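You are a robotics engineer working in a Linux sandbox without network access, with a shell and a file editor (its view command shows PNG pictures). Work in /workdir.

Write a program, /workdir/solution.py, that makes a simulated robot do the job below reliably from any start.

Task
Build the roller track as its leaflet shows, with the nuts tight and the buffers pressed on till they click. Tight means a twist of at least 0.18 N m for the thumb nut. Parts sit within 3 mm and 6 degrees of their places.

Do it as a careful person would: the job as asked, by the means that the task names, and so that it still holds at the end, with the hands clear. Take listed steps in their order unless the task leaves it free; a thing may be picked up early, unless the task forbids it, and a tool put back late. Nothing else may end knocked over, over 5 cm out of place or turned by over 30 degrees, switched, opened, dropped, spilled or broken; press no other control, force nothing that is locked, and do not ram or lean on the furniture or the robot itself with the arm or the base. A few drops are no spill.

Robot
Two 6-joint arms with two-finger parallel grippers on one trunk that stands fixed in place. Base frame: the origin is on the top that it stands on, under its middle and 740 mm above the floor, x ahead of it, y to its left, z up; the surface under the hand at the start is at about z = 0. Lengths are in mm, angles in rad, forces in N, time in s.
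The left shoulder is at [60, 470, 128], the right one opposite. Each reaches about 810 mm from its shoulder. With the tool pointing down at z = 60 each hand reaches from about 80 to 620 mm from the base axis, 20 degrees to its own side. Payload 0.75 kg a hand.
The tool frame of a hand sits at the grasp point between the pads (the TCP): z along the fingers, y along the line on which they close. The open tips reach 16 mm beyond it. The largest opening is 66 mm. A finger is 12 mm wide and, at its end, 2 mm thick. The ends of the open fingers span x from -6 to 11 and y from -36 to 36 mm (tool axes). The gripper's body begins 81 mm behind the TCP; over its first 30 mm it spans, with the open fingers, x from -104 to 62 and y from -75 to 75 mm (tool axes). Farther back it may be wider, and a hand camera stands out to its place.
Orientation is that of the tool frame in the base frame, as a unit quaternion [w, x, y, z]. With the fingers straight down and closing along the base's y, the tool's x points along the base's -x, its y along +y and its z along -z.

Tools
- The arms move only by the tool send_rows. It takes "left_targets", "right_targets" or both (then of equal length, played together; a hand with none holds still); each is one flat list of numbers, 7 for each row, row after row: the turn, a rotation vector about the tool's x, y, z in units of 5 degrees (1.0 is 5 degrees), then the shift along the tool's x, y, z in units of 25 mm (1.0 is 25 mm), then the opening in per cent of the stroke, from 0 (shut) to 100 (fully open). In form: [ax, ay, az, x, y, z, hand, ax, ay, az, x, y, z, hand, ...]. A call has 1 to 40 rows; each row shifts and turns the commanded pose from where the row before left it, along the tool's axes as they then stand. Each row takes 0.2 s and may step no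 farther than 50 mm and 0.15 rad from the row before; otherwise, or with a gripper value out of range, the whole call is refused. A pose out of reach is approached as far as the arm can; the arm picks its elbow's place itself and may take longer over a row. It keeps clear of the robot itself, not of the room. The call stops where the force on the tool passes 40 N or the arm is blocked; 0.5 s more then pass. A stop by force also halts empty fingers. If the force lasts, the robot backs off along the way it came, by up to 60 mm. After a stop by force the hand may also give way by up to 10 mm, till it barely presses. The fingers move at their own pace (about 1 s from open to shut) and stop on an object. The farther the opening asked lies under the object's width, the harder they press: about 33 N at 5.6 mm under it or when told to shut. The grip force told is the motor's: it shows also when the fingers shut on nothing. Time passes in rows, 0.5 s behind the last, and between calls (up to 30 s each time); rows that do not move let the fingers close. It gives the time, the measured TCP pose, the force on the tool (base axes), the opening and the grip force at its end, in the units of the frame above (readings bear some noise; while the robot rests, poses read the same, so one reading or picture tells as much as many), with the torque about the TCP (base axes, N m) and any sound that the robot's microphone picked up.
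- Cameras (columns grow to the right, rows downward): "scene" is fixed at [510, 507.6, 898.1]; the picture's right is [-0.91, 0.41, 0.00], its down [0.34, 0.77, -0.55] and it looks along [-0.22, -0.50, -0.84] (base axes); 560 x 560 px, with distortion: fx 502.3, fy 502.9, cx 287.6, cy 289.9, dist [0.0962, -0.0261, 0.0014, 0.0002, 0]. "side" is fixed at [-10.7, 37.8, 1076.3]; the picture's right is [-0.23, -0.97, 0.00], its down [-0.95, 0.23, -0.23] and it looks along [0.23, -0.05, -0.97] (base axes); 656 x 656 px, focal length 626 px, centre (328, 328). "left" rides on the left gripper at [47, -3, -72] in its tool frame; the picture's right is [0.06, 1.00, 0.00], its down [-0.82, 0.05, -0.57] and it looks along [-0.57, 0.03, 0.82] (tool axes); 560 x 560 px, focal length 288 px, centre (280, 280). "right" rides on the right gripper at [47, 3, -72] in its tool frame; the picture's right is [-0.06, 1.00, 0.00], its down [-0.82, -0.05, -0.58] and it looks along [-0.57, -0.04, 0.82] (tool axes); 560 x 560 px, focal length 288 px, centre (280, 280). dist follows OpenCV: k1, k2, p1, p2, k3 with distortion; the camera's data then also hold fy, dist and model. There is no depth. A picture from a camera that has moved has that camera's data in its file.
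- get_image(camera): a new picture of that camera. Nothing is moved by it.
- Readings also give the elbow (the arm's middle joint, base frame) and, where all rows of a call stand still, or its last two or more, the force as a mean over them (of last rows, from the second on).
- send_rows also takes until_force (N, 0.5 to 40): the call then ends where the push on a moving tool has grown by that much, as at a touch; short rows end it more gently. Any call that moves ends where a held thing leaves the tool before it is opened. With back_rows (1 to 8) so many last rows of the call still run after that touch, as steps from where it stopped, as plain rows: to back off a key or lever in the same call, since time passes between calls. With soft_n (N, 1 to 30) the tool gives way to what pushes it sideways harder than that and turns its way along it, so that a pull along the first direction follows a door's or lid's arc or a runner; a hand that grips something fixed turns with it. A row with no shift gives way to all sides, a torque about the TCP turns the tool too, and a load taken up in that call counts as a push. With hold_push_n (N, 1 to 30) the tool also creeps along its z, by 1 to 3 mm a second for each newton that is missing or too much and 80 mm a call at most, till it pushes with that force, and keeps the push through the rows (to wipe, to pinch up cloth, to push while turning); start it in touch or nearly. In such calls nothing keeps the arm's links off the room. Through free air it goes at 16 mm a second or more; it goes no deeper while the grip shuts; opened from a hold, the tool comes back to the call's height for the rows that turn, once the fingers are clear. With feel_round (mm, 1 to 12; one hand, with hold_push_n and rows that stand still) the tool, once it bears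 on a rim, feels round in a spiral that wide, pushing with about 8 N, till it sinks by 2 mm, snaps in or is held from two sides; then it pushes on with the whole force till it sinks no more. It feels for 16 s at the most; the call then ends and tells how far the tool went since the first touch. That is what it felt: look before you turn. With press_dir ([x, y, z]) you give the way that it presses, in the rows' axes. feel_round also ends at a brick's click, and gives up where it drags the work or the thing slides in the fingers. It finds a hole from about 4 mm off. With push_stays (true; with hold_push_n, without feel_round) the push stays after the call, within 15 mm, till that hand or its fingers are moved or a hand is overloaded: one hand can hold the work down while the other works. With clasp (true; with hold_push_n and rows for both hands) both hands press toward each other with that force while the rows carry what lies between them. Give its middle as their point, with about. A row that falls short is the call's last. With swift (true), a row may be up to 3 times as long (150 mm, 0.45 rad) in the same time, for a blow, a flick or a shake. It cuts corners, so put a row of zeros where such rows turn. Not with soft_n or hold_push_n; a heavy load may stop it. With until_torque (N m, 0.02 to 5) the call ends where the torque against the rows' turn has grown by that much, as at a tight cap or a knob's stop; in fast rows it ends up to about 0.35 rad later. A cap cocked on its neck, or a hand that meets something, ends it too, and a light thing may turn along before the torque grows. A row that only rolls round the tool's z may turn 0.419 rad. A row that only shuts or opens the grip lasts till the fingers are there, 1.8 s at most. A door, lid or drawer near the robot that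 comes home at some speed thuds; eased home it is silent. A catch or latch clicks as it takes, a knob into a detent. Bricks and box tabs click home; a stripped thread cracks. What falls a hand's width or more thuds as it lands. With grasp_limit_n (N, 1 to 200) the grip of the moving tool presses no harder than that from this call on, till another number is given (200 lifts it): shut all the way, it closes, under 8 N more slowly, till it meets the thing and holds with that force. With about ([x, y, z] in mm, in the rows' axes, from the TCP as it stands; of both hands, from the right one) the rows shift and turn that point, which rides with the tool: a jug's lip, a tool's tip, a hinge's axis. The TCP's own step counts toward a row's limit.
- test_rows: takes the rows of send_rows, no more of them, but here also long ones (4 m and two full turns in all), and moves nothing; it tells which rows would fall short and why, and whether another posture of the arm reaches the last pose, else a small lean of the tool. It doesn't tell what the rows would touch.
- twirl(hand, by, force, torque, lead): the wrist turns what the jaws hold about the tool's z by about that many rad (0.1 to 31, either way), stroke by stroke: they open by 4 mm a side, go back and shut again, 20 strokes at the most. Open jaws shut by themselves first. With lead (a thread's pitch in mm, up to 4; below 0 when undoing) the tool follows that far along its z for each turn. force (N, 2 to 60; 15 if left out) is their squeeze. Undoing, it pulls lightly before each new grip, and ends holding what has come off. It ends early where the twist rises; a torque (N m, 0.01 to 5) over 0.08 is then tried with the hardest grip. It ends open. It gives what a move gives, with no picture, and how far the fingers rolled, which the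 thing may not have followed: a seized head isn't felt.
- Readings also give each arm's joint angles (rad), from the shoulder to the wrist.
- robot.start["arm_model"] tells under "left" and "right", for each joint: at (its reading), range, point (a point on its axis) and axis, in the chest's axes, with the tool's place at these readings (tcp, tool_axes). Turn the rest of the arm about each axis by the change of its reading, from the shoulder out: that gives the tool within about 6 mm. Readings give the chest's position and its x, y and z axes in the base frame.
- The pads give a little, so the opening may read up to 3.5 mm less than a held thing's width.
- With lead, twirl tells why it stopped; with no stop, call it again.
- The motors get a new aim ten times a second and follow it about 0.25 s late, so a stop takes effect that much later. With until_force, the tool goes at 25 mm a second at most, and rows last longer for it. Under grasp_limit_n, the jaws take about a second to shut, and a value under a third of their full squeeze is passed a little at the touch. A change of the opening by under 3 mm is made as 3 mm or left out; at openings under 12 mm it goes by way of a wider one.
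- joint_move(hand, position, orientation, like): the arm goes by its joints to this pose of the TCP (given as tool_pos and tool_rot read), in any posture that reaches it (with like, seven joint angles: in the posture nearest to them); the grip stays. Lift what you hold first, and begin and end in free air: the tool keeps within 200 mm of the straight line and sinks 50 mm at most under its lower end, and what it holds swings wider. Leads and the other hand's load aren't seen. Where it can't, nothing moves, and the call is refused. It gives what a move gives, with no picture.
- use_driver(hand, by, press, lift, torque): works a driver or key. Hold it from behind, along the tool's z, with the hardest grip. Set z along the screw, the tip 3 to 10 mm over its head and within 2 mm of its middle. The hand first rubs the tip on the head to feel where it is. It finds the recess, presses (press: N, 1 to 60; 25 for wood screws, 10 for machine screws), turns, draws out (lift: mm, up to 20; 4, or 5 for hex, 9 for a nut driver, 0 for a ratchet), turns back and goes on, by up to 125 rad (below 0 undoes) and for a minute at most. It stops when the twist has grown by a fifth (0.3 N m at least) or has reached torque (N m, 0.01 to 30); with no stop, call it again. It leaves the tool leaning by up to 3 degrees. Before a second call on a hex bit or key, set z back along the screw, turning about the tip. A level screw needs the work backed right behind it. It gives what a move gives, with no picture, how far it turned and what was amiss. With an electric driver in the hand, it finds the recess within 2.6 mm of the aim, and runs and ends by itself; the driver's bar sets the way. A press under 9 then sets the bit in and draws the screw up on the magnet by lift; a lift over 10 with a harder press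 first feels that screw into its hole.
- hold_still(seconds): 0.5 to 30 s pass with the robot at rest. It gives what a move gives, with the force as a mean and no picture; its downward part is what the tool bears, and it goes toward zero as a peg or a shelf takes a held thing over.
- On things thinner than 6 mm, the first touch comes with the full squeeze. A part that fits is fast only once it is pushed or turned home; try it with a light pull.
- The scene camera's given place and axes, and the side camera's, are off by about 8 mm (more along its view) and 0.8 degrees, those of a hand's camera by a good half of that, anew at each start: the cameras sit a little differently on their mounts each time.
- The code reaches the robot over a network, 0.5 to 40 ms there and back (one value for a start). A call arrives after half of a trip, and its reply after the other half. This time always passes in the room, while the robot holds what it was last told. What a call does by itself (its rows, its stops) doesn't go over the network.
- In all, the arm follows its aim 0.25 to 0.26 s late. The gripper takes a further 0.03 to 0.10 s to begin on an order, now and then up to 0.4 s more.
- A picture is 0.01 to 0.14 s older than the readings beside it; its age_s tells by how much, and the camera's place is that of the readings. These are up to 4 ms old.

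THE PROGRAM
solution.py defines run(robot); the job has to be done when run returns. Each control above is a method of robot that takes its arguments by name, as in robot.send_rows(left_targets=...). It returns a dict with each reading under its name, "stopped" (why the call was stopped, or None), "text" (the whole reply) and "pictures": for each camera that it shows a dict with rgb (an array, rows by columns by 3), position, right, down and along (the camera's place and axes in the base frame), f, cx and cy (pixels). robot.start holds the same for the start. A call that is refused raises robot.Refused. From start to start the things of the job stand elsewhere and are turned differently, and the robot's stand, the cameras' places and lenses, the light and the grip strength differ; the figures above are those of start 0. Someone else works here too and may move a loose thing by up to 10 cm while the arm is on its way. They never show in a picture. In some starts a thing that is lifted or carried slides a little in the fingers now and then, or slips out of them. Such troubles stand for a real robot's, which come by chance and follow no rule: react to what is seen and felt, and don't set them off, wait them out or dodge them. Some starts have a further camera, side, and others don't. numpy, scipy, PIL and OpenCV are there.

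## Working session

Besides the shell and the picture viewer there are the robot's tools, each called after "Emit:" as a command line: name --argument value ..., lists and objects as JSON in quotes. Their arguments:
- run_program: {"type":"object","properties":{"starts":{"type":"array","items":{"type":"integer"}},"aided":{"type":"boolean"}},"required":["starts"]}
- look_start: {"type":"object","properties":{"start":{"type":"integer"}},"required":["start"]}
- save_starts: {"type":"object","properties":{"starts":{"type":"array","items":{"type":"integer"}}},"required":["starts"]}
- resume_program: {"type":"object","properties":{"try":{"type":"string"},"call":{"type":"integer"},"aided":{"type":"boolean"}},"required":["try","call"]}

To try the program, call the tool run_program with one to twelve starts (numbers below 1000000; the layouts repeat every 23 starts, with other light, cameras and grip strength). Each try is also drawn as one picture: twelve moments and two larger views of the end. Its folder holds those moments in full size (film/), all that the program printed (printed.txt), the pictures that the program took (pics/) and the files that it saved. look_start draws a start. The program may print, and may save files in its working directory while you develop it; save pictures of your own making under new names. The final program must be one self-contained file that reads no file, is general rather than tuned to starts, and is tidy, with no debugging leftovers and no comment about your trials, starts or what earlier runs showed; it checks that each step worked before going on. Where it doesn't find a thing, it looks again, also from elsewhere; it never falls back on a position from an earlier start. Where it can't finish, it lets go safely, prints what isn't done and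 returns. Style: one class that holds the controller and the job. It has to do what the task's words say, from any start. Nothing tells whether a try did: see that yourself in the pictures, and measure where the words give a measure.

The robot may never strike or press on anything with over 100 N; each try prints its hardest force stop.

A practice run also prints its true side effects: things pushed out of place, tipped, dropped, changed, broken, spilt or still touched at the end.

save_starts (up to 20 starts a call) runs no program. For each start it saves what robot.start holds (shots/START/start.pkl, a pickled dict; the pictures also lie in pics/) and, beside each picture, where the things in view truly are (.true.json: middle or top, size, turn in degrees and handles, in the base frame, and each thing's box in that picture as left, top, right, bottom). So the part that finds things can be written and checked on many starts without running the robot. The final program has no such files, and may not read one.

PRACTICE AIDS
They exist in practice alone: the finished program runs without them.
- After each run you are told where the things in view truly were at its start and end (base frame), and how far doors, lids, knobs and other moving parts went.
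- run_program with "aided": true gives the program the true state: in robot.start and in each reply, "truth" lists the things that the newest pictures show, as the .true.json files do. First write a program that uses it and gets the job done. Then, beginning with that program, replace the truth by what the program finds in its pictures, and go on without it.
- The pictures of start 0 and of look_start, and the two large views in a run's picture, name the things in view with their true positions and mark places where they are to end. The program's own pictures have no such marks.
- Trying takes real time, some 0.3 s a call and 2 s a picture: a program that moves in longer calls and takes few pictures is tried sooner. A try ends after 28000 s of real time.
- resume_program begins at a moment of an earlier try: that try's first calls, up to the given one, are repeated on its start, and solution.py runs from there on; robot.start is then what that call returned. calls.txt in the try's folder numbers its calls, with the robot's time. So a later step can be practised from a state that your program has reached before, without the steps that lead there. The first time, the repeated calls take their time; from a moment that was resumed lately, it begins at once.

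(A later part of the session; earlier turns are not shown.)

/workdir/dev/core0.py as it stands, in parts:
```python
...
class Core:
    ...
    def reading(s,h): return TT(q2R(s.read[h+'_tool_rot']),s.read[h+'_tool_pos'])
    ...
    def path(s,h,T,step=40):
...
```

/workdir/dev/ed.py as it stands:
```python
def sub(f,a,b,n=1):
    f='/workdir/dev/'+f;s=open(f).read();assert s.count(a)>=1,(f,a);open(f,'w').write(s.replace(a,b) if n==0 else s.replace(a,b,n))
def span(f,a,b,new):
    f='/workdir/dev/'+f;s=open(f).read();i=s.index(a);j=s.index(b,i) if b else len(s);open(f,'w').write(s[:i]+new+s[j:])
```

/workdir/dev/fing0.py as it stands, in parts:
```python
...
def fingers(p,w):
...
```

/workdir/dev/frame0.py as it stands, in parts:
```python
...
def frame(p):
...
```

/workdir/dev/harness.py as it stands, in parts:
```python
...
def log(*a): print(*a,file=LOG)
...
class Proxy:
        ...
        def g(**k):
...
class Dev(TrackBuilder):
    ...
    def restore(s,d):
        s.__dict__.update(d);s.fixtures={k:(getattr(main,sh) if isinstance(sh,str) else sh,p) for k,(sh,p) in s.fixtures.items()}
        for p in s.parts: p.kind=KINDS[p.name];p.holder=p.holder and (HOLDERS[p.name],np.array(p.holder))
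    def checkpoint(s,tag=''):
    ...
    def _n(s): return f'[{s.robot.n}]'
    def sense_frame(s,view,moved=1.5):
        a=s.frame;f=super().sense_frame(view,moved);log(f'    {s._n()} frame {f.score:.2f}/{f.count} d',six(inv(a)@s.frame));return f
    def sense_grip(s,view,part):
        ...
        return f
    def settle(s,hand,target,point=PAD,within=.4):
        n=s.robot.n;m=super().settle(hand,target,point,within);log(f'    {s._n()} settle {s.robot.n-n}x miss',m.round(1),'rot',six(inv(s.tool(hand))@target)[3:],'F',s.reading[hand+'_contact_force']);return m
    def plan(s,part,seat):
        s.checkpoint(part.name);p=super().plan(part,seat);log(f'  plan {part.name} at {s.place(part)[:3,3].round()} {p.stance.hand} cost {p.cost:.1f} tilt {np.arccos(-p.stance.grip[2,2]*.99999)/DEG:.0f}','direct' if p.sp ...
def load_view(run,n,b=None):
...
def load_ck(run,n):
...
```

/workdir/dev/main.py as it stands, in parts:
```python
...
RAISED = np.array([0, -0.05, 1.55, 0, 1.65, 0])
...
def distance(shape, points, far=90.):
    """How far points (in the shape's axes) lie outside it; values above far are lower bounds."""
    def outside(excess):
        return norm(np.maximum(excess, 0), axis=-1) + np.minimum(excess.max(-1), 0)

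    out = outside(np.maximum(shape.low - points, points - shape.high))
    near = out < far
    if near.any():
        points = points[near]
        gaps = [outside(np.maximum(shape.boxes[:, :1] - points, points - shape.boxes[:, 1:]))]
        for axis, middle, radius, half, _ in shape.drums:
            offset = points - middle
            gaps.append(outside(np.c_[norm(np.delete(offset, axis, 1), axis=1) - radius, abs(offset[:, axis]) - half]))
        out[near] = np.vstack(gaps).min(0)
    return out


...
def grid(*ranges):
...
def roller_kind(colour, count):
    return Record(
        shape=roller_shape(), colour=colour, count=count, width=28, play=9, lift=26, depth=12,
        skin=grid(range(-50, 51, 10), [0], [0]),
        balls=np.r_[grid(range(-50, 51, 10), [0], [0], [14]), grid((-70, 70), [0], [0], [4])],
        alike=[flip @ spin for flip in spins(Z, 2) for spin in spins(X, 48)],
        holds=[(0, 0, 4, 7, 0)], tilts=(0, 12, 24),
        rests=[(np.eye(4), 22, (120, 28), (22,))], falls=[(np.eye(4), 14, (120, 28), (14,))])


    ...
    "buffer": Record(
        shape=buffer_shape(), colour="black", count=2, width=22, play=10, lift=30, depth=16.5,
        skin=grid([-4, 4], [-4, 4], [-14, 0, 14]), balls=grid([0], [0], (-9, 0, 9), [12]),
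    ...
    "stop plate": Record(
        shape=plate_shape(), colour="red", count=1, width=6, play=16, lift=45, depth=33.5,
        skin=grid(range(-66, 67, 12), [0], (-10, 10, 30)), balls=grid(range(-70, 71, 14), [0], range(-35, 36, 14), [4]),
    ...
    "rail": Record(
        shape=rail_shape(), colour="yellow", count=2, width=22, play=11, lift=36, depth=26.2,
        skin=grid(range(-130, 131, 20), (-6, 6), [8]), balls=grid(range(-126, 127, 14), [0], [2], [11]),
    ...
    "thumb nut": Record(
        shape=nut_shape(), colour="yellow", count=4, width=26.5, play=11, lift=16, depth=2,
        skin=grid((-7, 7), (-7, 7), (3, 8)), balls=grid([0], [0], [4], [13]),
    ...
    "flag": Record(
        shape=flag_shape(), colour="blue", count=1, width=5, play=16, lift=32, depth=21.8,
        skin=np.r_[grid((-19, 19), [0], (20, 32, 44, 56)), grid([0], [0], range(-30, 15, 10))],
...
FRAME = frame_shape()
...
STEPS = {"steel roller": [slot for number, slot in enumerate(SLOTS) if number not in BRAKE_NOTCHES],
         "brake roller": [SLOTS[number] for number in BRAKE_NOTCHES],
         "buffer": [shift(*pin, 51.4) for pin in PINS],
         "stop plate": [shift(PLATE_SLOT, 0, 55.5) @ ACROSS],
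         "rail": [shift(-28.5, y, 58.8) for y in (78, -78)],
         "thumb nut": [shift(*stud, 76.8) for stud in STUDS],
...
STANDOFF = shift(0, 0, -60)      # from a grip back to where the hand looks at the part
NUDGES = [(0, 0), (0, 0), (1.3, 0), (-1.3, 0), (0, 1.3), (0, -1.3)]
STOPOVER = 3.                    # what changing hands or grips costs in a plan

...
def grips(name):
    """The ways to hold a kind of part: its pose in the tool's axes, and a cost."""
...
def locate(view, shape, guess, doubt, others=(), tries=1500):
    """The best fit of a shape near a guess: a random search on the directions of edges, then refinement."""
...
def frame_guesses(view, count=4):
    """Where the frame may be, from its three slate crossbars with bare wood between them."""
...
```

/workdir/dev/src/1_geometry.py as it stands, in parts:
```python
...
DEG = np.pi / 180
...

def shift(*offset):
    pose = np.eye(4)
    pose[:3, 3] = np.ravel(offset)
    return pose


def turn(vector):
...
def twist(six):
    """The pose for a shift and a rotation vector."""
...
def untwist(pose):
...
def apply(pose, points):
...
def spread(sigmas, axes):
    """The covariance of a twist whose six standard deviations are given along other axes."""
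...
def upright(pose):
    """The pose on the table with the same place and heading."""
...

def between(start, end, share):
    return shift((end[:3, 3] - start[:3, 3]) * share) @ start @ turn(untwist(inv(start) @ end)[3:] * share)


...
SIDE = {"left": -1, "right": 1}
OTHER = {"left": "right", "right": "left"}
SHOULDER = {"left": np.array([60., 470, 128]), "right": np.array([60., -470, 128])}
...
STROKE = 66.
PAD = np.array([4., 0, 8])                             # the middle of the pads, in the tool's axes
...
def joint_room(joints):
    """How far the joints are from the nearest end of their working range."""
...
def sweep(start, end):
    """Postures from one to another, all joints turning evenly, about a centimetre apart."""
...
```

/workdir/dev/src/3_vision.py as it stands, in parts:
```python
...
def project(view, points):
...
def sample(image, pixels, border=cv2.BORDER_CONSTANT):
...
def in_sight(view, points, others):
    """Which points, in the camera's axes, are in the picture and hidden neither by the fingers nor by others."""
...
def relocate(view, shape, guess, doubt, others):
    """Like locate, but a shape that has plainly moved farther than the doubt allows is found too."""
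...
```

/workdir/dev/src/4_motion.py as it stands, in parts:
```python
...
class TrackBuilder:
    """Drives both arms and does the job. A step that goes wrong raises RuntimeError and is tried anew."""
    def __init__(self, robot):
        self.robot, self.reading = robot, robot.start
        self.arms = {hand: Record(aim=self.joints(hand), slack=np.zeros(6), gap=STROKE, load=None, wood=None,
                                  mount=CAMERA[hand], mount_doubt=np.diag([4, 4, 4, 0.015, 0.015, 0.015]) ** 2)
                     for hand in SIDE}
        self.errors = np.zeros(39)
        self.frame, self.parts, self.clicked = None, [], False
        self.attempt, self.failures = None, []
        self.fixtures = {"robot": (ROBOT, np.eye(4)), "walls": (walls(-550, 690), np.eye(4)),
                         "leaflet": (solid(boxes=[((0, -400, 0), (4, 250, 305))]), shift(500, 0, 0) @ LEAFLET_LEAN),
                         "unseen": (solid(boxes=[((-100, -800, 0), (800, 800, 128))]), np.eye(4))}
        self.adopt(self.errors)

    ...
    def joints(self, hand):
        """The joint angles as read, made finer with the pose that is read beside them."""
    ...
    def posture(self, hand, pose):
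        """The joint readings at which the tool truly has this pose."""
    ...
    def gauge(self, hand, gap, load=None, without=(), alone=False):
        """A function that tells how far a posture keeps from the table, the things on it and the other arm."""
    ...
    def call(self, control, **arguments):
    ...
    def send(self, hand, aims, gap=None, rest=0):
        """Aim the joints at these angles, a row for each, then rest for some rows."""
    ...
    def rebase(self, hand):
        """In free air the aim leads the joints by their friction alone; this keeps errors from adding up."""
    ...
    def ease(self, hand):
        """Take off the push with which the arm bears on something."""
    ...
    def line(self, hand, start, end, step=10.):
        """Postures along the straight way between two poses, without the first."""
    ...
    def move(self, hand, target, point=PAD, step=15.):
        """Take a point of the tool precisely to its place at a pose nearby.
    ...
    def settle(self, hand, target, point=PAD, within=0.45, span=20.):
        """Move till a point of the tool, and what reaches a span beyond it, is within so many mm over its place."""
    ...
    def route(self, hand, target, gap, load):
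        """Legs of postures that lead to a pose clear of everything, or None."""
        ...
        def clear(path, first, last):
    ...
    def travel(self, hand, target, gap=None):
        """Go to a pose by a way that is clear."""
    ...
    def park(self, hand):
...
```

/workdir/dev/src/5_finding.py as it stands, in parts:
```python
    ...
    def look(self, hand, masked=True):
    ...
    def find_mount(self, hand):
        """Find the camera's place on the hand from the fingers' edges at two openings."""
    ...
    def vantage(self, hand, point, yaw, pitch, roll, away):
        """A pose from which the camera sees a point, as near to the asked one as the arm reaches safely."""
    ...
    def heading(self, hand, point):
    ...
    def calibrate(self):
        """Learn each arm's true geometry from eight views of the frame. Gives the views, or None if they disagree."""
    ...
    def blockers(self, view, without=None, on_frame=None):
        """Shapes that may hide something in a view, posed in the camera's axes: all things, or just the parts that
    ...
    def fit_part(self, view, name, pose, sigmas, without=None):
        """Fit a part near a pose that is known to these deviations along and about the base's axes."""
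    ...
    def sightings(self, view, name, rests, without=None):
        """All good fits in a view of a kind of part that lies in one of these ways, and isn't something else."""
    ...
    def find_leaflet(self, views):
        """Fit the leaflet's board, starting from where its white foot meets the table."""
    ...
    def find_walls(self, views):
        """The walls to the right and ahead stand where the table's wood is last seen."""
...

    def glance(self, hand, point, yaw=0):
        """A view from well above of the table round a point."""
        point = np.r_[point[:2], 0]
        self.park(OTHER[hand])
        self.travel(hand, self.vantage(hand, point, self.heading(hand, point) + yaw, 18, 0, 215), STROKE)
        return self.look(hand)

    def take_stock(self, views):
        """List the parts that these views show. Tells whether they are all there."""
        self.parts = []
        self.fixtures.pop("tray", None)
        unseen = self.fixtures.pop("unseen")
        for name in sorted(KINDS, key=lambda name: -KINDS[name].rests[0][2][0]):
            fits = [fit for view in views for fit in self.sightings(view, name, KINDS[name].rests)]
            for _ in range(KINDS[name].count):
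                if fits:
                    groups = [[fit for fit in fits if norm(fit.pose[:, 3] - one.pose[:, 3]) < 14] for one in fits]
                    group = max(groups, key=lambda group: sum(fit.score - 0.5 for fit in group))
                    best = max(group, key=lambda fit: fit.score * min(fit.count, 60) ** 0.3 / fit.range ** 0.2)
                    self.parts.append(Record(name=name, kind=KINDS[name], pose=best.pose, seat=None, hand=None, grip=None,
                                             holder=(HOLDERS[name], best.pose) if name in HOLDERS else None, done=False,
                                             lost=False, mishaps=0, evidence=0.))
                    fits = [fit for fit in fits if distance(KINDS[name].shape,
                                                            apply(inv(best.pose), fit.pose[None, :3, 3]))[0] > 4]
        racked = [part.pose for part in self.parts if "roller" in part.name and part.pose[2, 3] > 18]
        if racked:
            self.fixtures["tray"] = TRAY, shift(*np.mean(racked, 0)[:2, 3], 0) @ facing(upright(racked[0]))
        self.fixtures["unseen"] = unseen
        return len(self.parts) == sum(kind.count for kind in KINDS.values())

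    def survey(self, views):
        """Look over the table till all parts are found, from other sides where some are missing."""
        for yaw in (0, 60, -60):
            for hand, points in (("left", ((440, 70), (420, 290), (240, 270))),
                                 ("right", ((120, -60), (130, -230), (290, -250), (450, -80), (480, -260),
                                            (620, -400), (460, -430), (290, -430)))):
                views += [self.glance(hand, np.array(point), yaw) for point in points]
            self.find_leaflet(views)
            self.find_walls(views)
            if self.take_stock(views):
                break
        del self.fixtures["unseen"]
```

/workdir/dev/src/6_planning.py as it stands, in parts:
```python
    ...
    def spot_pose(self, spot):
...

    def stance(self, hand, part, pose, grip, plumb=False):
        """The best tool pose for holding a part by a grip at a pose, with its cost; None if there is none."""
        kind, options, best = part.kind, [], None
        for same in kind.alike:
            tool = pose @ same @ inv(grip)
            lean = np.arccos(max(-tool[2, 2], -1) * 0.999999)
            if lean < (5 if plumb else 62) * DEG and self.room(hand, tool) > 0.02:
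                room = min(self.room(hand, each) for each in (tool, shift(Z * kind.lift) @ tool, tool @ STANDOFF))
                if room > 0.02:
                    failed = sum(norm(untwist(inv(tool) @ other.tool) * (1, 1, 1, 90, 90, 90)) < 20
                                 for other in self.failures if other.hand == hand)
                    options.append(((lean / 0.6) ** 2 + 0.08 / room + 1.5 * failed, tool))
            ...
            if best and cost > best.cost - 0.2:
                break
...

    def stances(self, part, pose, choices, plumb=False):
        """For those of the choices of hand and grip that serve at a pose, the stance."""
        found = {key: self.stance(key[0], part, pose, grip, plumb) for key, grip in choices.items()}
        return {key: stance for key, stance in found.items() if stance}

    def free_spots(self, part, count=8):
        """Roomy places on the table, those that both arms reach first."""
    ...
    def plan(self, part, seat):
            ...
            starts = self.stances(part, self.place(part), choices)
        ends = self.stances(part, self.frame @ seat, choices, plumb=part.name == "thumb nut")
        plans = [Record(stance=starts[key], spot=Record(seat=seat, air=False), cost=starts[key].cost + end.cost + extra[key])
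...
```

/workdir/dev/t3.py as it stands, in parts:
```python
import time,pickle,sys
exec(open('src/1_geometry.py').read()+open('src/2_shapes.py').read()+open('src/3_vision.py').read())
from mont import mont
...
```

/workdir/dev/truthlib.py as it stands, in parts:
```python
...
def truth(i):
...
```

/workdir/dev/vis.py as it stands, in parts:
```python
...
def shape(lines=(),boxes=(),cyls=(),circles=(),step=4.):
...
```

```bash
cd /workdir/dev && cat > src/7_job.py <<'E'

    # ---- measuring up close

    def sense_frame(self, view):
        """Measure the frame anew in a view, so that a nudge or an error of the arm doesn't count."""
        guess, others = inv(view.pose) @ upright(self.frame), self.blockers(view, on_frame=self.frame)
        for moved, enough in ((1.5, 20), (12, 50)):
            doubt = (spread([moved, moved, 0.1, 2e-4, 2e-4, moved / 150], np.eye(4))
                     + spread([0.6] * 3 + [0.003] * 3, inv(guess)))
            fit = locate(view, FRAME, guess, doubt, others, tries=int(450 * moved))
            if fit.score > 0.65 and fit.count >= enough:
                self.frame = view.pose @ fit.pose
                return fit
            if fit.count < 20 and moved < 5:
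                return fit
        self.frame_lost = True
        raise RuntimeError("the frame isn't where it was")

    def sense_part(self, view, part):
        """Measure a part anew where it lies. A buffer's two ends differ little, so the views of it are summed up."""
        swing = 1e-3 if part.name == "thumb nut" else np.clip(2.5 / part.kind.shape.high.max(), 0.015, 0.06)
        sigmas = [2, 2, 0.8, 0.005, 0.005, swing]
        fit = self.fit_part(view, part.name, self.place(part), sigmas, part)
        if part.name == "buffer" and fit.pose[2, 3] < 30:
            other = self.fit_part(view, part.name, fit.pose @ END_OVER, sigmas, part)
            part.evidence += fit.score - other.score
            if part.evidence < 0:
                fit, part.evidence = other, -part.evidence
        if not fit.good:
            part.lost = True
            raise RuntimeError(f"the {part.name} isn't where it was")
        part.pose, part.seat = fit.pose, None

    def sense_grip(self, view, part):
        """Measure how a part sits in the fingers."""
        camera, sigmas = self.arms[part.hand].camera, [1.2, 0.2, 1.2, 0.004, 0.025, 0.004]
        fit = relocate(view, part.kind.shape, inv(camera) @ part.grip,
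                       spread(sigmas, inv(part.grip) @ shift(PAD)), self.blockers(view, part))
        if fit.score > 0.55 and fit.count > 15:
            part.grip = camera @ fit.pose
        return fit

    # ---- handling

    def holding(self, hand, part):
        return -4 < self.reading[hand + "_grip_width"] - part.kind.width < 2

    def check_hold(self, part):
        if not self.holding(part.hand, part):
            raise RuntimeError(f"the {part.name} slipped out")

    def grasp(self, part, stance):
        """Close the fingers on a part, after a look at it from two distances."""
        hand, kind, self.attempt = stance.hand, part.kind, stance
        hold = inv(self.place(part)) @ stance.tool
        self.travel(hand, stance.tool @ STANDOFF, kind.width + kind.play)
        for back, within in ((22, 1.2), (0, 0.8)):
            self.sense_part(self.look(hand), part)
            if offset(stance.tool, part.pose @ hold) > 8:
                self.attempt = None
                raise RuntimeError(f"the {part.name} lies differently than planned for")
            miss = self.settle(hand, part.pose @ hold @ shift(Z * -back), within=within)
        if norm(miss) > 4:
            raise RuntimeError(f"the fingers can't get round the {part.name}")
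        slip = untwist(inv(self.tool(hand) @ shift(PAD)) @ part.pose @ hold @ shift(PAD))
        self.send(hand, [], 0, rest=1)
        if not self.holding(hand, part):
            raise RuntimeError(f"the fingers missed the {part.name}")
        part.hand, self.arms[hand].load = hand, part
        part.grip = shift(PAD) @ twist(slip * (1, 0, 1, 0, 1, 0)) @ inv(shift(PAD)) @ stance.grip

    def release(self, hand, kind):
        """Open the fingers and draw them back."""
        self.arms[hand].load = None
        self.ease(hand)
        self.send(hand, [], kind.width + kind.play, rest=1)
        self.move(hand, self.tool(hand) @ STANDOFF, step=12)

    def pick(self, part, stance):
        self.park(OTHER[stance.hand])
        self.grasp(part, stance)
        self.move(stance.hand, shift(Z * part.kind.lift) @ self.tool(stance.hand), step=8)
        self.check_hold(part)

    def hand_over(self, part, plan):
        giver, self.attempt = part.hand, plan.giver
        self.travel(giver, plan.giver.tool)
        self.check_hold(part)
        self.sense_grip(self.look(giver), part)
        part.pose, part.seat, part.hand = self.place(part), None, None
        try:
            self.grasp(part, self.taker(part, plan))
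        finally:
            part.hand, part.lost = part.hand or giver, False
        self.release(giver, part.kind)
        self.park(giver)

    def taker(self, part, plan):
        return Record(hand=plan.taker.hand, grip=plan.taker.grip,
                      tool=part.pose @ inv(plan.giver.tool @ plan.giver.grip) @ plan.taker.tool)

    def aim_at(self, part, spot, height, aside=(0, 0)):
        """The tool pose that holds a part so high over a spot, and the part's foot in the tool's axes."""
        goal, now = self.spot_pose(spot), self.place(part)
        same = min(part.kind.alike, key=lambda same: offset(goal @ same, now))
        tool = shift(Z * height + goal[:3, :2] @ aside) @ goal @ same @ inv(part.grip)
        return tool, apply(inv(goal @ same @ inv(part.grip)), goal[:3, 3] + Z * part.kind.shape.low[2])

    def height(self, part, spot):
        return self.place(part)[2, 3] - self.spot_pose(spot)[2, 3]

    def sense_held(self, part, spot):
        """Measure a held part, and the frame if that is where it is to go."""
        self.check_hold(part)
        view, before = self.look(part.hand), (self.frame, part.grip)
        self.sense_grip(view, part)
        if spot.seat is not None:
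            self.sense_frame(view)
        if offset(before[0], self.frame) > 8 or offset(before[1], part.grip) > 8:
            self.attempt = None
            raise RuntimeError(f"the {part.name} or the frame has shifted")

    def set_in(self, part, spot):
        """Bring a held part over its spot, line it up by sight and lower it; where it catches, try a little aside."""
        hand, kind = part.hand, part.kind
        stance = self.attempt = self.stance(hand, part, self.spot_pose(spot), part.grip)
        if stance is None:
            raise RuntimeError(f"the {part.name} can't be set down as it is held")
        self.park(OTHER[hand])
        self.travel(hand, shift(Z * kind.lift) @ stance.tool)
        if spot.seat is None:
            self.sense_held(part, spot)
            self.settle(hand, *self.aim_at(part, spot, 6), within=2)
            return
        span = 0.8 * kind.shape.high[0]
        for aside in NUDGES:
            for above, within in ((8, 1.2), (3, 0.5)):
                self.sense_held(part, spot)
                self.settle(hand, *self.aim_at(part, spot, kind.depth + above, aside), within, span)
            for _ in range(2):
                self.move(hand, *self.aim_at(part, spot, max(kind.depth - 7, kind.loose - 2), aside))
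                self.sense_held(part, spot)
                if self.height(part, spot) < max(kind.depth - 4, (kind.depth + kind.loose) / 2):
                    return
            self.move(hand, *self.aim_at(part, spot, kind.depth + 12))
        if part.name == "buffer":
            part.grip, part.evidence = part.grip @ END_OVER, 1.
        raise RuntimeError(f"the {part.name} won't go in")

    def push_home(self, part, spot):
        """Lower a part till it rests, and make a buffer or a nut fast. Tells whether that worked."""
        loose = 0 if spot.seat is None else part.kind.loose
        for _ in range(3):
            if self.height(part, spot) > loose + 0.6:
                self.move(part.hand, *self.aim_at(part, spot, loose - 1.5), step=8)
        if spot.seat is not None and part.name == "buffer":
            return self.press_on(part, spot)
        if spot.seat is not None and part.name == "thumb nut":
            return self.tighten(part)
        return True

    def press_on(self, part, spot):
        """Press harder and harder till the click is heard."""
        hand = part.hand
        for depth in range(3, 30, 3):
            if self.clicked or self.reading[hand + "_contact_force"][2] > 33:
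                break
            self.move(hand, *self.aim_at(part, spot, -depth), step=3)
        return self.clicked

    def tighten(self, part):
        arm = self.arms[part.hand]
        self.ease(part.hand)
        self.call("twirl", hand=part.hand, by=31, force=15, torque=0.26, lead=1.5)
        arm.gap, arm.slack = self.reading[part.hand + "_grip_width"], np.zeros(6)
        self.rebase(part.hand)
        return True

    def leave(self, part, spot, last):
        """Push a part home, let go of it and look where it has ended."""
        hand = part.hand
        try:
            fast = self.push_home(part, spot)
        finally:
            part.pose, part.seat, part.hand = self.place(part), None, None
            self.release(hand, part.kind)
        view = self.look(hand)
        if spot.seat is not None:
            self.sense_frame(view)
        self.sense_part(view, part)
        if last:
            if not (fast and self.sits(part, spot.seat, 1.8)):
                raise RuntimeError(f"the {part.name} isn't home")
            part.seat, part.done = spot.seat, True

    def sits(self, part, seat, above):
        """Whether a part stands straight in a seat, no more than so far above its place."""
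        miss, pose = (inv(self.frame @ seat) @ self.place(part)), self.place(part)
        tilt = abs(pose[2, 0]) if "roller" in part.name else norm(miss[2, :2])
        return norm(miss[:2, 3]) < 2.5 and -2.5 < miss[2, 3] < above and tilt < 5 * DEG

    def recover(self, part):
        """After a mishap, see what the hands still hold and get the empty ones clear."""
        if self.attempt:
            self.failures.append(self.attempt)
        part.mishaps, self.attempt = part.mishaps + 1, None
        if part.hand and not self.holding(part.hand, part):
            self.arms[part.hand].load = None
            part.pose, part.seat, part.hand, part.lost = self.place(part), None, None, True
        for hand, arm in self.arms.items():
            if arm.load is None and self.tool(hand)[2, 3] < 130:
                self.move(hand, self.tool(hand) @ shift(Z * -35), step=10)

    def advance(self, part, seat):
        """Bring a part to its seat, or to a stop on the way there."""
        spot = Record(seat=seat)
        if self.frame_lost:
            self.search_frame()
        if part.lost:
            self.search(part)
        if part.hand is None and part.mishaps % 3 and self.sits(part, seat, part.kind.depth - 1):
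            stance = self.best_stance(part, self.place(part))
            self.park(OTHER[stance.hand])
            self.grasp(part, stance)
            return self.leave(part, spot, True)
        plan, self.clicked = self.plan(part, seat), False
        if part.hand is None:
            self.pick(part, plan.stance)
        if plan.spot.air:
            return self.hand_over(part, plan)
        self.set_in(part, plan.spot)
        return self.leave(part, plan.spot, plan.spot.seat is seat)

    def mount(self, name, seat):
        """Fill a seat with a part of this name, trying anew after each mishap."""
        place, part = (self.frame @ seat)[:, 3], None
        for _ in range(12):
            try:
                if part and (self.attempt or part.mishaps != mishaps):
                    pass
                part = min((part for part in self.parts if part.name == name and not part.done), key=lambda part: (
                    part.hand is None, norm(self.place(part)[:, 3] - place) > 15, part.mishaps // 2,
                    norm(self.place(part)[:, 3] - place)))
                self.advance(part, seat)
                self.attempt = None
            except (RuntimeError, self.robot.Refused) as mishap:
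                print(f"trying again: {mishap}")
                self.recover(part)
            if part.done:
                return
        raise RuntimeError(f"a {name} couldn't be fitted")

    def prepare(self):
        for hand in ("right", "left"):
            self.park(hand)
            self.find_mount(hand)
        views = self.calibrate() or self.calibrate()
        if views is None:
            raise RuntimeError("the arms can't be calibrated")
        self.survey(views)

    def build(self):
        if not self.parts:
            self.prepare()
        for name, seats in STEPS.items():
            for seat in sorted(seats, key=lambda seat: (self.frame @ seat)[1, 3]):
                if not any(part.done and np.allclose(part.seat, seat) for part in self.parts):
                    self.mount(name, seat)
        for hand in SIDE:
            self.park(hand)
E
python3 - <<'E'
import sys;sys.path.insert(0,'/workdir/dev')
from ed import *
sub('src/7_job.py','''                if part and (self.attempt or part.mishaps != mishaps):
                    pass
''','')
sub('src/7_job.py',"place, part = (self.frame @ seat)[:, 3], None","place = (self.frame @ seat)[:, 3]")
sub('src/1_geometry.py',"def between(",'''def offset(one, other):
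    """How far two poses are apart, counting a degree as a millimetre."""
    return norm(untwist(inv(one) @ other) * (1, 1, 1, 57, 57, 57))


def between(''')
s=open('/workdir/dev/src/1_geometry.py').read()
sub('src/1_geometry.py',"def shift(*offset):","def shift(*vector):");sub('src/1_geometry.py',"np.ravel(offset)","np.ravel(vector)")
sub('src/2_shapes.py',"offset = points - middle","local = points - middle",0)
sub('src/2_shapes.py',"np.delete(offset, axis, 1)","np.delete(local, axis, 1)",0);sub('src/2_shapes.py',"offset[:, axis]","local[:, axis]",0)
sub('src/2_shapes.py',"lift=26, depth=12,","lift=26, depth=11, loose=0,")
sub('src/2_shapes.py',"lift=30, depth=16.5,","lift=30, depth=16.5, loose=5,")
sub('src/2_shapes.py',"lift=45, depth=33.5,","lift=48, depth=33.5, loose=0,")
sub('src/2_shapes.py',"lift=36, depth=26.2,","lift=40, depth=26.2, loose=0,")
sub('src/2_shapes.py',"lift=16, depth=2,","lift=24, depth=8.2, loose=6.2,")
sub('src/2_shapes.py',"lift=32, depth=21.8,","lift=36, depth=21.8, loose=0,")
sub('src/2_shapes.py',"STOPOVER = 3. ","END_OVER = turn(Y * np.pi)\nSTOPOVER = 3. ")
sub('src/4_motion.py',"self.attempt, self.failures = None, []","self.attempt, self.failures, self.frame_lost = None, [], False")
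p='src/6_planning.py'
sub(p,"def stance(self, hand, part, pose, grip, plumb=False):","def stance(self, hand, part, pose, grip):")
sub(p,"        kind, options, best = part.kind, [], None\n","        kind, options, best = part.kind, [], None\n        plumb = part.name == \"thumb nut\" and pose[2, 3] > 70\n")
sub(p,"choices, plumb=False):","choices):");sub(p,"pose, grip, plumb) for","pose, grip) for");sub(p,', plumb=part.name == "thumb nut")',')')
sub(p,'''sum(norm(untwist(inv(tool) @ other.tool) * (1, 1, 1, 90, 90, 90)) < 20
                                 for other in self.failures if other.hand == hand)''','sum(offset(tool, other.tool) < 12 for other in self.failures if other.hand == hand)')
sub(p,"    def free_spots(",'''    def best_stance(self, part, pose):
        found = self.stances(part, pose, {(hand, number): grip for hand in SIDE
                                          for number, (grip, _) in enumerate(grips(part.name))})
        if not found:
            raise RuntimeError(f"the {part.name} can't be reached")
        return min(found.values(), key=lambda stance: stance.cost)

    def free_spots(''')
f='src/5_finding.py'
span(f,"    def survey(",None,'''    def survey(self, views):
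        """Look over the table till all parts are found, from other sides where some are missing."""
        for yaw in (0, 60, -60):
            views += [self.glance(point, yaw) for point in LOOKOUTS]
            self.find_leaflet(views)
            self.find_walls(views)
            if self.take_stock(views):
                break
        del self.fixtures["unseen"]

    def search(self, part):
        """Look for a part that isn't where it was: first there, then all over the table."""
        last = part.pose[:2, 3]
        points = sorted(LOOKOUTS, key=lambda point: norm(point - last))
        for point, yaw in [(last, 0), (last, 50), *itertools.product(points, (0,)), *itertools.product(points, (-50,))]:
            view = self.glance(point, yaw)
            fits = self.sightings(view, part.name, part.kind.rests + part.kind.falls, part)
            if fits:
                part.pose, part.lost, part.evidence = max(fits, key=lambda fit: fit.score).pose, False, 0.
                part.holder = part.holder and (part.holder[0], part.pose)
                return
        raise RuntimeError(f"the {part.name} can't be found")

    def search_frame(self):
        """Look for the frame from above, all round where it was."""
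        for yaw in (0, 50, -50):
            view, fits = self.glance(self.frame[:2, 3], yaw), []
            steps = sorted(grid(*[range(-100, 101, 25)] * 2, [0]), key=norm)
            for guess in [*frame_guesses(view), *(upright(self.frame) @ shift(step) for step in steps)]:
                pose = inv(view.pose) @ guess
                doubt = spread([10, 10, 0.1, 2e-4, 2e-4, 0.08], np.eye(4)) + spread([0.6] * 3 + [0.003] * 3, inv(pose))
                fit = locate(view, FRAME, pose, doubt, self.blockers(view, on_frame=guess), tries=3000)
                if fit.score > 0.72 and fit.count > 100:
                    self.frame, self.frame_lost = view.pose @ fit.pose, False
                    return
        raise RuntimeError("the frame can't be found")
''')
span(f,"    def glance(","    def take_stock",'''    def glance(self, point, yaw=0):
        """A view from well above of the table round a point, by the hand that is nearer or is carrying something."""
        point = np.r_[point[:2], 0]
        hand = min(SIDE, key=lambda hand: (self.arms[hand].load is None, norm(point - SHOULDER[hand])))
        self.park(OTHER[hand])
        self.travel(hand, self.vantage(hand, point, self.heading(hand, point) + yaw, 18, 0, 215),
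                    None if self.arms[hand].load else STROKE)
        return self.look(hand)

''')
sub('src/2_shapes.py',"END_OVER =",'''LOOKOUTS = np.array([(440, 70), (420, 290), (240, 270), (120, -60), (130, -230), (290, -250), (450, -80), (480, -260),
                     (620, -400), (460, -430), (290, -430)], float)
END_OVER =''')
h='harness.py'
sub(h,"def sense_frame(s,view,moved=1.5):\n        a=s.frame;f=super().sense_frame(view,moved)","def sense_frame(s,view):\n        a=s.frame;f=super().sense_frame(view)")
sub(h,"within=.4):\n        n=s.robot.n;m=super().settle(hand,target,point,within)","within=.45,span=20):\n        n=s.robot.n;m=super().settle(hand,target,point,within,span)")
sub(h,"        for p in s.parts: p.kind","        for p in s.parts: p.__dict__.update({**dict(lost=False,mishaps=0,evidence=0.),**p.__dict__});p.kind")
sub(h,"    def plan(s,",'''    def recover(s,part):
        log('  !! mishap',s._n(),traceback.format_exc(limit=0).strip(),[f'{f.name}:{f.lineno}' for f in traceback.extract_tb(sys.exc_info()[2]) if 'main.py' in f.filename]);super().recover(part)
    def press_on(s,part,spot):
        r=super().press_on(part,spot);log(f'    {s._n()} press',r,'F',s.reading[part.hand+'_contact_force'],'h',round(s.height(part,spot),1));return r
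    def push_home(s,part,spot):
        r=super().push_home(part,spot);log(f'    {s._n()} home',r,'F',s.reading[part.hand+'_contact_force'],'h',round(s.height(part,spot),1));return r
    def sits(s,part,seat,above):
        r=super().sits(part,seat,above);log(f'    {s._n()} SITS {part.name}',r,(inv(s.frame@seat)@s.place(part))[:3,3].round(1));return r
    def plan(s,''')
E
sh mk.sh && echo '["010_start7", 331]' > resume.json && cd .. && cat solution.py
```

```text
import sys; sys.path.insert(0,'/workdir/dev')
from harness import *
def run(robot):
    b=Dev(Proxy(robot))
    try:
        import json
        r=json.load(open('/workdir/dev/resume.json'))
        if r and robot.start['time']>0:
            b.restore(pickle.load(open(f'/workdir/runs/{r[0]}/ck/{r[1]}.pkl','rb')));b.robot.n=r[1]
        b.build();b.checkpoint('end')
    except Exception: log(traceback.format_exc());b.checkpoint('failed');print('failed')
```

Emit:
resume_program --try "010_start7" --call 331 --aided true

```text
start 7: the program ran to its end; ended at 547 s after 22 calls; force stops 0; side effects: none; picture: runs/014_start7/film.png
truly, at the start (base frame, mm): track frame middle [293.0, -76.0, 38.0], turned -88.0 degrees; steel roller middle [176.0, 272.0, 22.0], turned -8.0 degrees; steel roller middle [263.0, 260.0, 22.0], turned -8.0 degrees; brake roller middle [133.0, 278.0, 22.0], turned -8.0 degrees; steel roller middle [351.0, 247.0, 22.0], turned -8.0 degrees; steel roller middle [220.0, 266.0, 22.0], turned -8.0 degrees; brake roller middle [307.0, 253.0, 22.0], turned -8.0 degrees; guide rail middle [428.0, -42.0, 9.0], turned -92.0 degrees; guide rail middle [476.0, -38.0, 9.0], turned 91.0 degrees; stop plate middle [438.0, -334.0, 45.0], turned -94.0 degrees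; route flag middle [430.0, -441.0, 66.0], turned -94.0 degrees; rubber buffer middle [100.0, -220.0, 11.0], turned -119.0 degrees; thumb nut middle [145.0, -73.0, 9.0], turned -151.0 degrees; thumb nut middle [300.0, -493.0, 9.0], turned 54.0 degrees; rubber buffer middle [242.0, -328.0, 11.0], turned 152.0 degrees; thumb nut middle [340.0, -343.0, 9.0], turned 0.0 degrees
truly, at the end (base frame, mm): track frame middle [293.0, -76.0, 38.0], turned -88.0 degrees; steel roller middle [288.0, 67.0, 43.0], turned 92.0 degrees; steel roller middle [292.0, -71.0, 43.0], turned -88.0 degrees; brake roller middle [291.0, -25.0, 43.0], turned -88.0 degrees; steel roller middle [294.0, -116.0, 44.0], turned -88.0 degrees; steel roller middle [288.0, 21.0, 43.0], turned -88.0 degrees; brake roller middle [296.0, -163.0, 43.0], turned 92.0 degrees; guide rail middle [428.0, -42.0, 9.0], turned -92.0 degrees; guide rail middle [476.0, -38.0, 9.0], turned 91.0 degrees; stop plate middle [438.0, -334.0, 45.0], turned -94.0 degrees; route flag middle [430.0, -441.0, 66.0], turned -94.0 degrees; rubber buffer middle [100.0, -220.0, 11.0], turned -119.0 degrees; thumb nut middle [145.0, -73.0, 9.0], turned -151.0 degrees; thumb nut middle [300.0, -493.0, 9.0], turned 54.0 degrees; rubber buffer middle [266.0, -209.0, 52.0], turned -60.0 degrees; thumb nut middle [340.0, -343.0, 9.0], turned 0.0 degrees
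trying again: the buffer lies differently than planned for
trying again: the right arm has no clear way
trying again: the buffer lies differently than planned for
trying again: the buffer lies differently than planned for
trying again: the buffer lies differently than planned for
trying again: the right arm has no clear way
trying again: the right arm has no clear way
trying again: the right arm has no clear way
trying again: the right arm has no clear way
trying again: the right arm has no clear way
trying again: the right arm has no clear way
trying again: the right arm has no clear way
failed
```

```bash
cd /workdir && cut -c1-220 runs/014_start7/log.txt | head -70; cd dev; export OMP_NUM_THREADS=1; ls ../runs/014_start7/v; K=1.4 C=100,150,460,500 RAW=1 python3 show.py 014_start7 $(ls ../runs/014_start7/v | sed 's/.pkl//' | head -6)
```

```text
== checkpoint 331 t=426.4 real=0 cpu=1 buffer
  plan buffer at [  99. -219.   11.] right cost 4.7 tilt 45 direct
    [334] part 0.76/69 True d [ 0.7  0.1 -0.3  0.1  0.1 -1.3]
    [334] part 0.84/52 True d [-4.6  3.7 -1.6  0.4  0.5  0.4]
  !! mishap [334] RuntimeError: the buffer lies differently than planned for ['mount:1476', 'advance:1462', 'pick:1315', 'grasp:1295']
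    [335] SITS buffer False [   1.4 -234.6  -42.8]
== checkpoint 335 t=447.5 real=23 cpu=12 buffer
  plan buffer at [  95. -216.    9.] right cost 5.8 tilt 38 direct
  !! mishap [335] RuntimeError: the right arm has no clear way ['mount:1476', 'advance:1462', 'pick:1315', 'grasp:1290', 'travel:873']
    [336] SITS buffer False [   1.4 -234.6  -42.8]
== checkpoint 336 t=460.9 real=41 cpu=24 buffer
  plan buffer at [  95. -216.    9.] right cost 5.9 tilt 52 direct
    [339] part 0.74/69 True d [ 2.8 -3.2  0.8 -0.1 -0.1  0.1]
    [339] part 0.89/52 True d [ 2.3 -1.8 -0.   0.   0.  -0.1]
  !! mishap [339] RuntimeError: the buffer lies differently than planned for ['mount:1476', 'advance:1462', 'pick:1315', 'grasp:1295']
== checkpoint 340 t=481.9 real=63 cpu=35 buffer
  plan buffer at [ 100. -221.   10.] right cost 5.2 tilt 45 direct
    [343] part 0.78/69 True d [-1.1  1.5  0.4  0.   0.  -0.1]
    [343] part 0.83/52 True d [-3.3  2.6 -0.5  0.   0.   0.2]
    [345] settle 2x miss [-0.3  0.1  1.4] rot [-0.1  0.1 -0.1] F [-0.5, 0.2, 1.5]
    [346] part 0.80/68 True d [ 0.9 -0.4  0.2  0.   0.   0.1]
    [346] part 0.86/52 True d [-3.4  2.7 -0.  -0.  -0.  -0.1]
  !! mishap [346] RuntimeError: the buffer lies differently than planned for ['mount:1476', 'advance:1462', 'pick:1315', 'grasp:1295']
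    [347] SITS buffer False [   2.7 -233.1  -41.4]
== checkpoint 347 t=505.8 real=87 cpu=47 buffer
  plan buffer at [  96. -217.   10.] right cost 4.8 tilt 52 direct
    [350] part 0.82/69 True d [ 2.8 -2.8 -2.5  0.9  1.2  0.5]
    [350] part 0.87/65 True d [ 0.4 -0.2  1.9 -1.1 -1.4 -0.4]
  !! mishap [350] RuntimeError: the buffer lies differently than planned for ['mount:1476', 'advance:1462', 'pick:1315', 'grasp:1295']
    [351] SITS buffer False [   5.8 -230.1  -42.1]
== checkpoint 351 t=523.5 real=107 cpu=57 buffer
  plan buffer at [  99. -220.   10.] right cost 5.2 tilt 45 direct
  !! mishap [351] RuntimeError: the right arm has no clear way ['mount:1476', 'advance:1462', 'pick:1315', 'grasp:1290', 'travel:873']
== checkpoint 352 t=535.3 real=123 cpu=68 buffer
  plan buffer at [  99. -220.   10.] right cost 5.5 tilt 52 direct
  !! mishap [352] RuntimeError: the right arm has no clear way ['mount:1476', 'advance:1462', 'pick:1315', 'grasp:1290', 'travel:873']
    [353] SITS buffer False [   5.8 -230.1  -42.1]
== checkpoint 353 t=547.2 real=139 cpu=78 buffer
  plan buffer at [  99. -220.   10.] right cost 5.8 tilt 60 direct
  !! mishap [353] RuntimeError: the right arm has no clear way ['mount:1476', 'advance:1462', 'pick:1315', 'grasp:1290', 'travel:873']
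    [353] SITS buffer False [   5.8 -230.1  -42.1]
== checkpoint 353 t=547.2 real=150 cpu=89 buffer
  plan buffer at [  99. -220.   10.] right cost 6.7 tilt 45 direct
  !! mishap [353] RuntimeError: the right arm has no clear way ['mount:1476', 'advance:1462', 'pick:1315', 'grasp:1290', 'travel:873']
== checkpoint 353 t=547.2 real=161 cpu=100 buffer
  plan buffer at [  99. -220.   10.] right cost 7.0 tilt 52 direct
  !! mishap [353] RuntimeError: the right arm has no clear way ['mount:1476', 'advance:1462', 'pick:1315', 'grasp:1290', 'travel:873']
    [353] SITS buffer False [   5.8 -230.1  -42.1]
== checkpoint 353 t=547.2 real=173 cpu=111 buffer
  plan buffer at [  99. -220.   10.] right cost 7.3 tilt 60 direct
  !! mishap [353] RuntimeError: the right arm has no clear way ['mount:1476', 'advance:1462', 'pick:1315', 'grasp:1290', 'travel:873']
    [353] SITS buffer False [   5.8 -230.1  -42.1]
== checkpoint 353 t=547.2 real=184 cpu=123 buffer
  plan buffer at [  99. -220.   10.] right cost 8.2 tilt 45 direct
  !! mishap [353] RuntimeError: the right arm has no clear way ['mount:1476', 'advance:1462', 'pick:1315', 'grasp:1290', 'travel:873']
Traceback (most recent call last):
  File "solution.py", line 10, in run
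    b.build();b.checkpoint('end')
    ~~~~~~~^^
  File "/workdir/dev/main.py", line 1500, in build
    self.mount(name, seat)
    ~~~~~~~~~~^^^^^^^^^^^^
  File "/workdir/dev/main.py", line 1483, in mount
    raise RuntimeError(f"a {name} couldn't be fitted")
RuntimeError: a buffer couldn't be fitted

== checkpoint 353 t=547.2 real=196 cpu=135 failed
334.pkl
339.pkl
343.pkl
346.pkl
350.pkl
```

View /tmp/a.png

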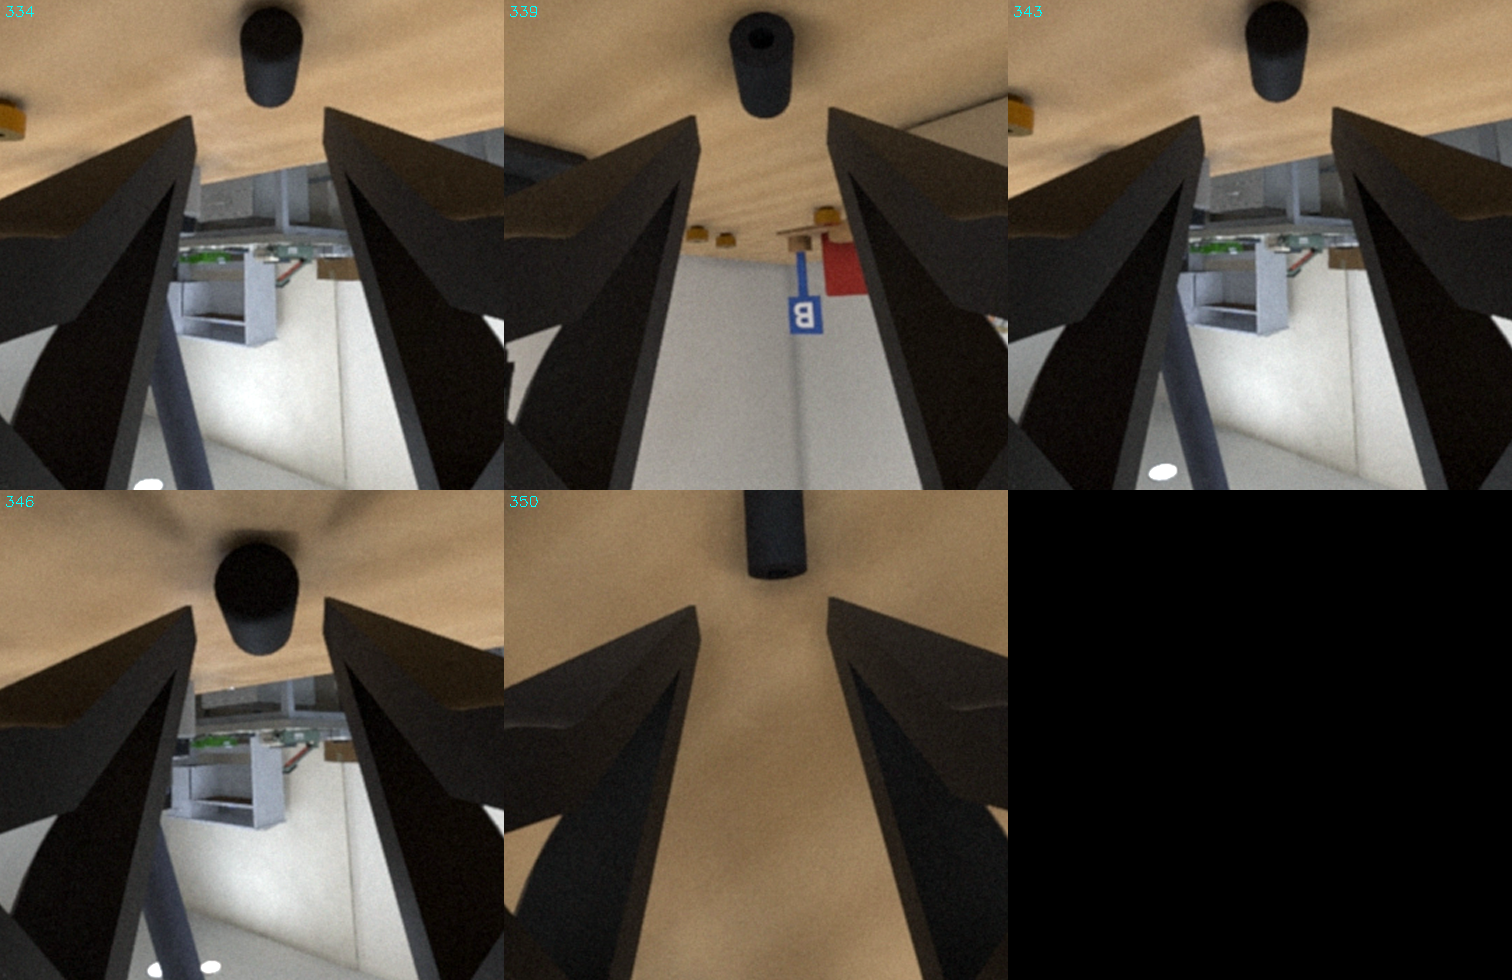

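```bash
cd /workdir/dev && export OMP_NUM_THREADS=1 && cat > t16.py <<'E'
from harness import *
def hole(view,pose):
    P=inv(view.pose)@pose;eye=inv(P)[:3,3];end=np.sign(eye[2]);c=(eye-end*20*Z);cos=abs(c[2])/norm(c)
    a=np.arange(16)*np.pi/8;ring=np.c_[np.cos(a),np.sin(a),0*a]
    pts=apply(P,np.array([ring*r+end*20*Z for r in(1,2.2,6,7.2)]).reshape(-1,3))
    ok=in_sight(view,pts,[]).all()
    px=project(view,pts).reshape(2,32,2);v=sample(view.image,px).sum(2).mean(1)
    return end,cos,norm(c),v,ok
for run in sys.argv[1:]:
    ns=sorted(int(f.split('/')[-1][:-4]) for f in glob.glob(f'/workdir/runs/{run}/v/*'))
    _,b=load_view(run,max(n for n in ns if n<125 or run[:3]=='014'))
    T=[t for t in __import__('truthlib').truth(int(run.split('start')[1])) if 'buffer' in t['name']]
    for t in T:
        P=shift(np.array(t['centre'],float))@turn(Z*(t.get('yaw',t.get('turn',0))+90)*DEG)@turn(Y*90*DEG);print(run,t['centre'])
        cand=[p for p in b.parts if p.name=='buffer' and norm(p.pose[:3,3]-P[:3,3])<15]
        if cand: P[:3,3]=cand[0].pose[:3,3]
        for n in ns:
            if 86<n<303: continue
            v,_=load_view(run,n,b)
            if not in_sight(v,apply(inv(v.pose),P[None,:3,3]),b.blockers(v,cand[0] if cand else None))[0]: continue
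            f=b.fit_part(v,'buffer',P,[2,2,.6,.004,.004,.06])
            if f.good:
                e,cos,r,val,ok=hole(v,f.pose)
                if ok and cos>.15: print(f'  {n} end {e:+.0f} cos {cos:.2f} range {r:.0f} score {f.score:.2f} vals {val.round(2)} ratio {val[0]/val[1]:.2f}')
E
python3 t16.py 010_start7 010_start15 014_start7 008_start1 008_start5 2>&1 | tail -90
```

```text
010_start7 [100.0, -220.0, 11.0]
010_start7 [242.0, -328.0, 11.0]
010_start15 [182.0, -569.0, 11.0]
010_start15 [448.0, -490.0, 11.0]
014_start7 [100.0, -220.0, 11.0]
014_start7 [242.0, -328.0, 11.0]
008_start1 [365.0, -146.0, 11.0]
  14 end +1 cos 0.43 range 364 score 0.83 vals [0.19 0.4 ] ratio 0.47
  17 end +1 cos 0.29 range 349 score 0.84 vals [0.24 0.57] ratio 0.43
  20 end +1 cos 0.36 range 376 score 0.81 vals [0.23 0.71] ratio 0.33
  23 end +1 cos 0.32 range 332 score 0.79 vals [0.24 0.68] ratio 0.36
  26 end +1 cos 0.16 range 346 score 0.82 vals [0.89 1.25] ratio 0.71
  48 end +1 cos 0.51 range 316 score 0.77 vals [0.24 0.58] ratio 0.41
  51 end +1 cos 0.63 range 332 score 0.75 vals [0.12 0.42] ratio 0.28
  60 end +1 cos 0.69 range 322 score 0.74 vals [0.18 0.37] ratio 0.50
  72 end +1 cos 0.39 range 380 score 0.77 vals [0.31 0.62] ratio 0.50
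  80 end -1 cos 0.41 range 307 score 0.84 vals [0.37 0.38] ratio 0.98
008_start1 [483.0, -266.0, 11.0]
008_start5 [213.0, -285.0, 11.0]
008_start5 [350.0, -365.0, 11.0]
  54 end +1 cos 0.73 range 529 score 0.89 vals [0.51 0.56] ratio 0.91
  57 end +1 cos 0.79 range 516 score 0.87 vals [0.55 0.62] ratio 0.88
  74 end +1 cos 0.57 range 374 score 0.87 vals [0.58 0.62] ratio 0.94
  76 end +1 cos 0.34 range 315 score 0.87 vals [0.52 0.74] ratio 0.71
  84 end -1 cos 0.18 range 294 score 0.90 vals [0.12 0.39] ratio 0.32
  86 end -1 cos 0.46 range 350 score 0.95 vals [0.02 0.18] ratio 0.12
```

```bash
cd /workdir/dev && export OMP_NUM_THREADS=1 && cat > t17.py <<'E'
from harness import *
for n in (335,351):
    b=load_ck('014_start7',n);p=[p for p in b.parts if p.name=='buffer' and not p.done][0]
    seat=[s for s in STEPS['buffer'] if not any(q.done and np.allclose(q.seat,s) for q in b.parts)][0]
    t=time.time();pl=TrackBuilder.plan(b,p,seat);print('plan',time.time()-t)
    h='right';q0=b.joints(h);q1=b.posture(h,pl.stance.tool@STANDOFF);g=b.gauge(h,32)
    print(q0,q1,g(q0),g(q1),b.tool(h)[:3,3],b.tool(h)[:3,2],pl.stance.tool[:3,2])
    for q in (q0,q1):
        P=b.tool(h,q);R=np.r_[q[0],RAISED[1:5],q[5]]
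        print(' up',[(round(g(x)),round(joint_room(x),1)) for x in b.line(h,P,shift(Z*120)@P,20)])
        print(' raise',[round(g(x)) for x in sweep(q,R)])
    t=time.time();print(b.route(h,pl.stance.tool@STANDOFF,32,None) is not None,time.time()-t)
E
python3 t17.py
```

```text
plan 9.068744421005249
[ 0.51 -0.14  2.44  0.71  1.27 -2.33] [ 1.91  0.44  1.83 -0.46  1.66  2.76] 39.83670392519602 14.831791847043505 [ 164.06 -266.24   90.2 ] [-0.54  0.44 -0.71] [ 0.61 -0.49 -0.62]
 up [(54, np.float64(0.5)), (54, np.float64(0.6)), (54, np.float64(0.6)), (54, np.float64(0.6)), (54, np.float64(0.6)), (54, np.float64(0.5))]
 raise [40, 40, 40, 40, 39, 40, 41, 43, 46, 49, 51, 53, 56, 58, 59, 61, 63, 66, 69, 71, 74, 72, 77, 79, 81, 83, 84, 72, 74, 76, 70, 72, 75, 77, 79, 81, 83, 70, 72, 71, 72]
 up [(12, np.float64(0.2)), (12, np.float64(0.3)), (12, np.float64(0.3)), (12, np.float64(0.3)), (12, np.float64(0.3)), (12, np.float64(0.2)), (12, np.float64(0.2))]
 raise [15, 12, 11, 10, 10, 10, 10, 11, 11, 11, 12, 13, 14, 15, 16, 17, 19, 20, 22, 23, 23, 24, 25, 26, 27, 29, 30, 32, 34, 37, 39, 42]
False 1.9717884063720703
plan 9.813621997833252
[ 1.88  0.26  1.84 -0.38  1.59 -0.46] [ 0.6  -0.07  2.52  0.8   1.15 -2.37] 14.989352680244224 24.069691489520842 [  40.36 -168.36   93.87] [ 0.48 -0.38 -0.79] [-0.56  0.44 -0.7 ]
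 up [(15, np.float64(0.5)), (15, np.float64(0.4)), (15, np.float64(0.4)), (15, np.float64(0.3)), (15, np.float64(0.3)), (15, np.float64(0.2)), (15, np.float64(0.2))]
 raise [15, 15, 15, 15, 16, 16, 17, 18, 19, 21, 22, 23, 23, 23, 24, 25, 25, 26, 27, 29, 31, 32, 35]
 up [(42, np.float64(0.5)), (59, np.float64(0.5)), (77, np.float64(0.5)), (87, np.float64(0.6)), (90, np.float64(0.6)), (105, np.float64(0.6))]
 raise [24, 26, 26, 27, 28, 29, 29, 30, 30, 30, 30, 31, 33, 36, 39, 42, 44, 44, 44, 45, 47, 49, 52, 56, 60, 64, 69, 73, 74, 76, 77, 78, 79, 80, 80, 81, 82, 82, 83, 71, 72, 74, 71, 72, 74]
False 0.5581481456756592
```

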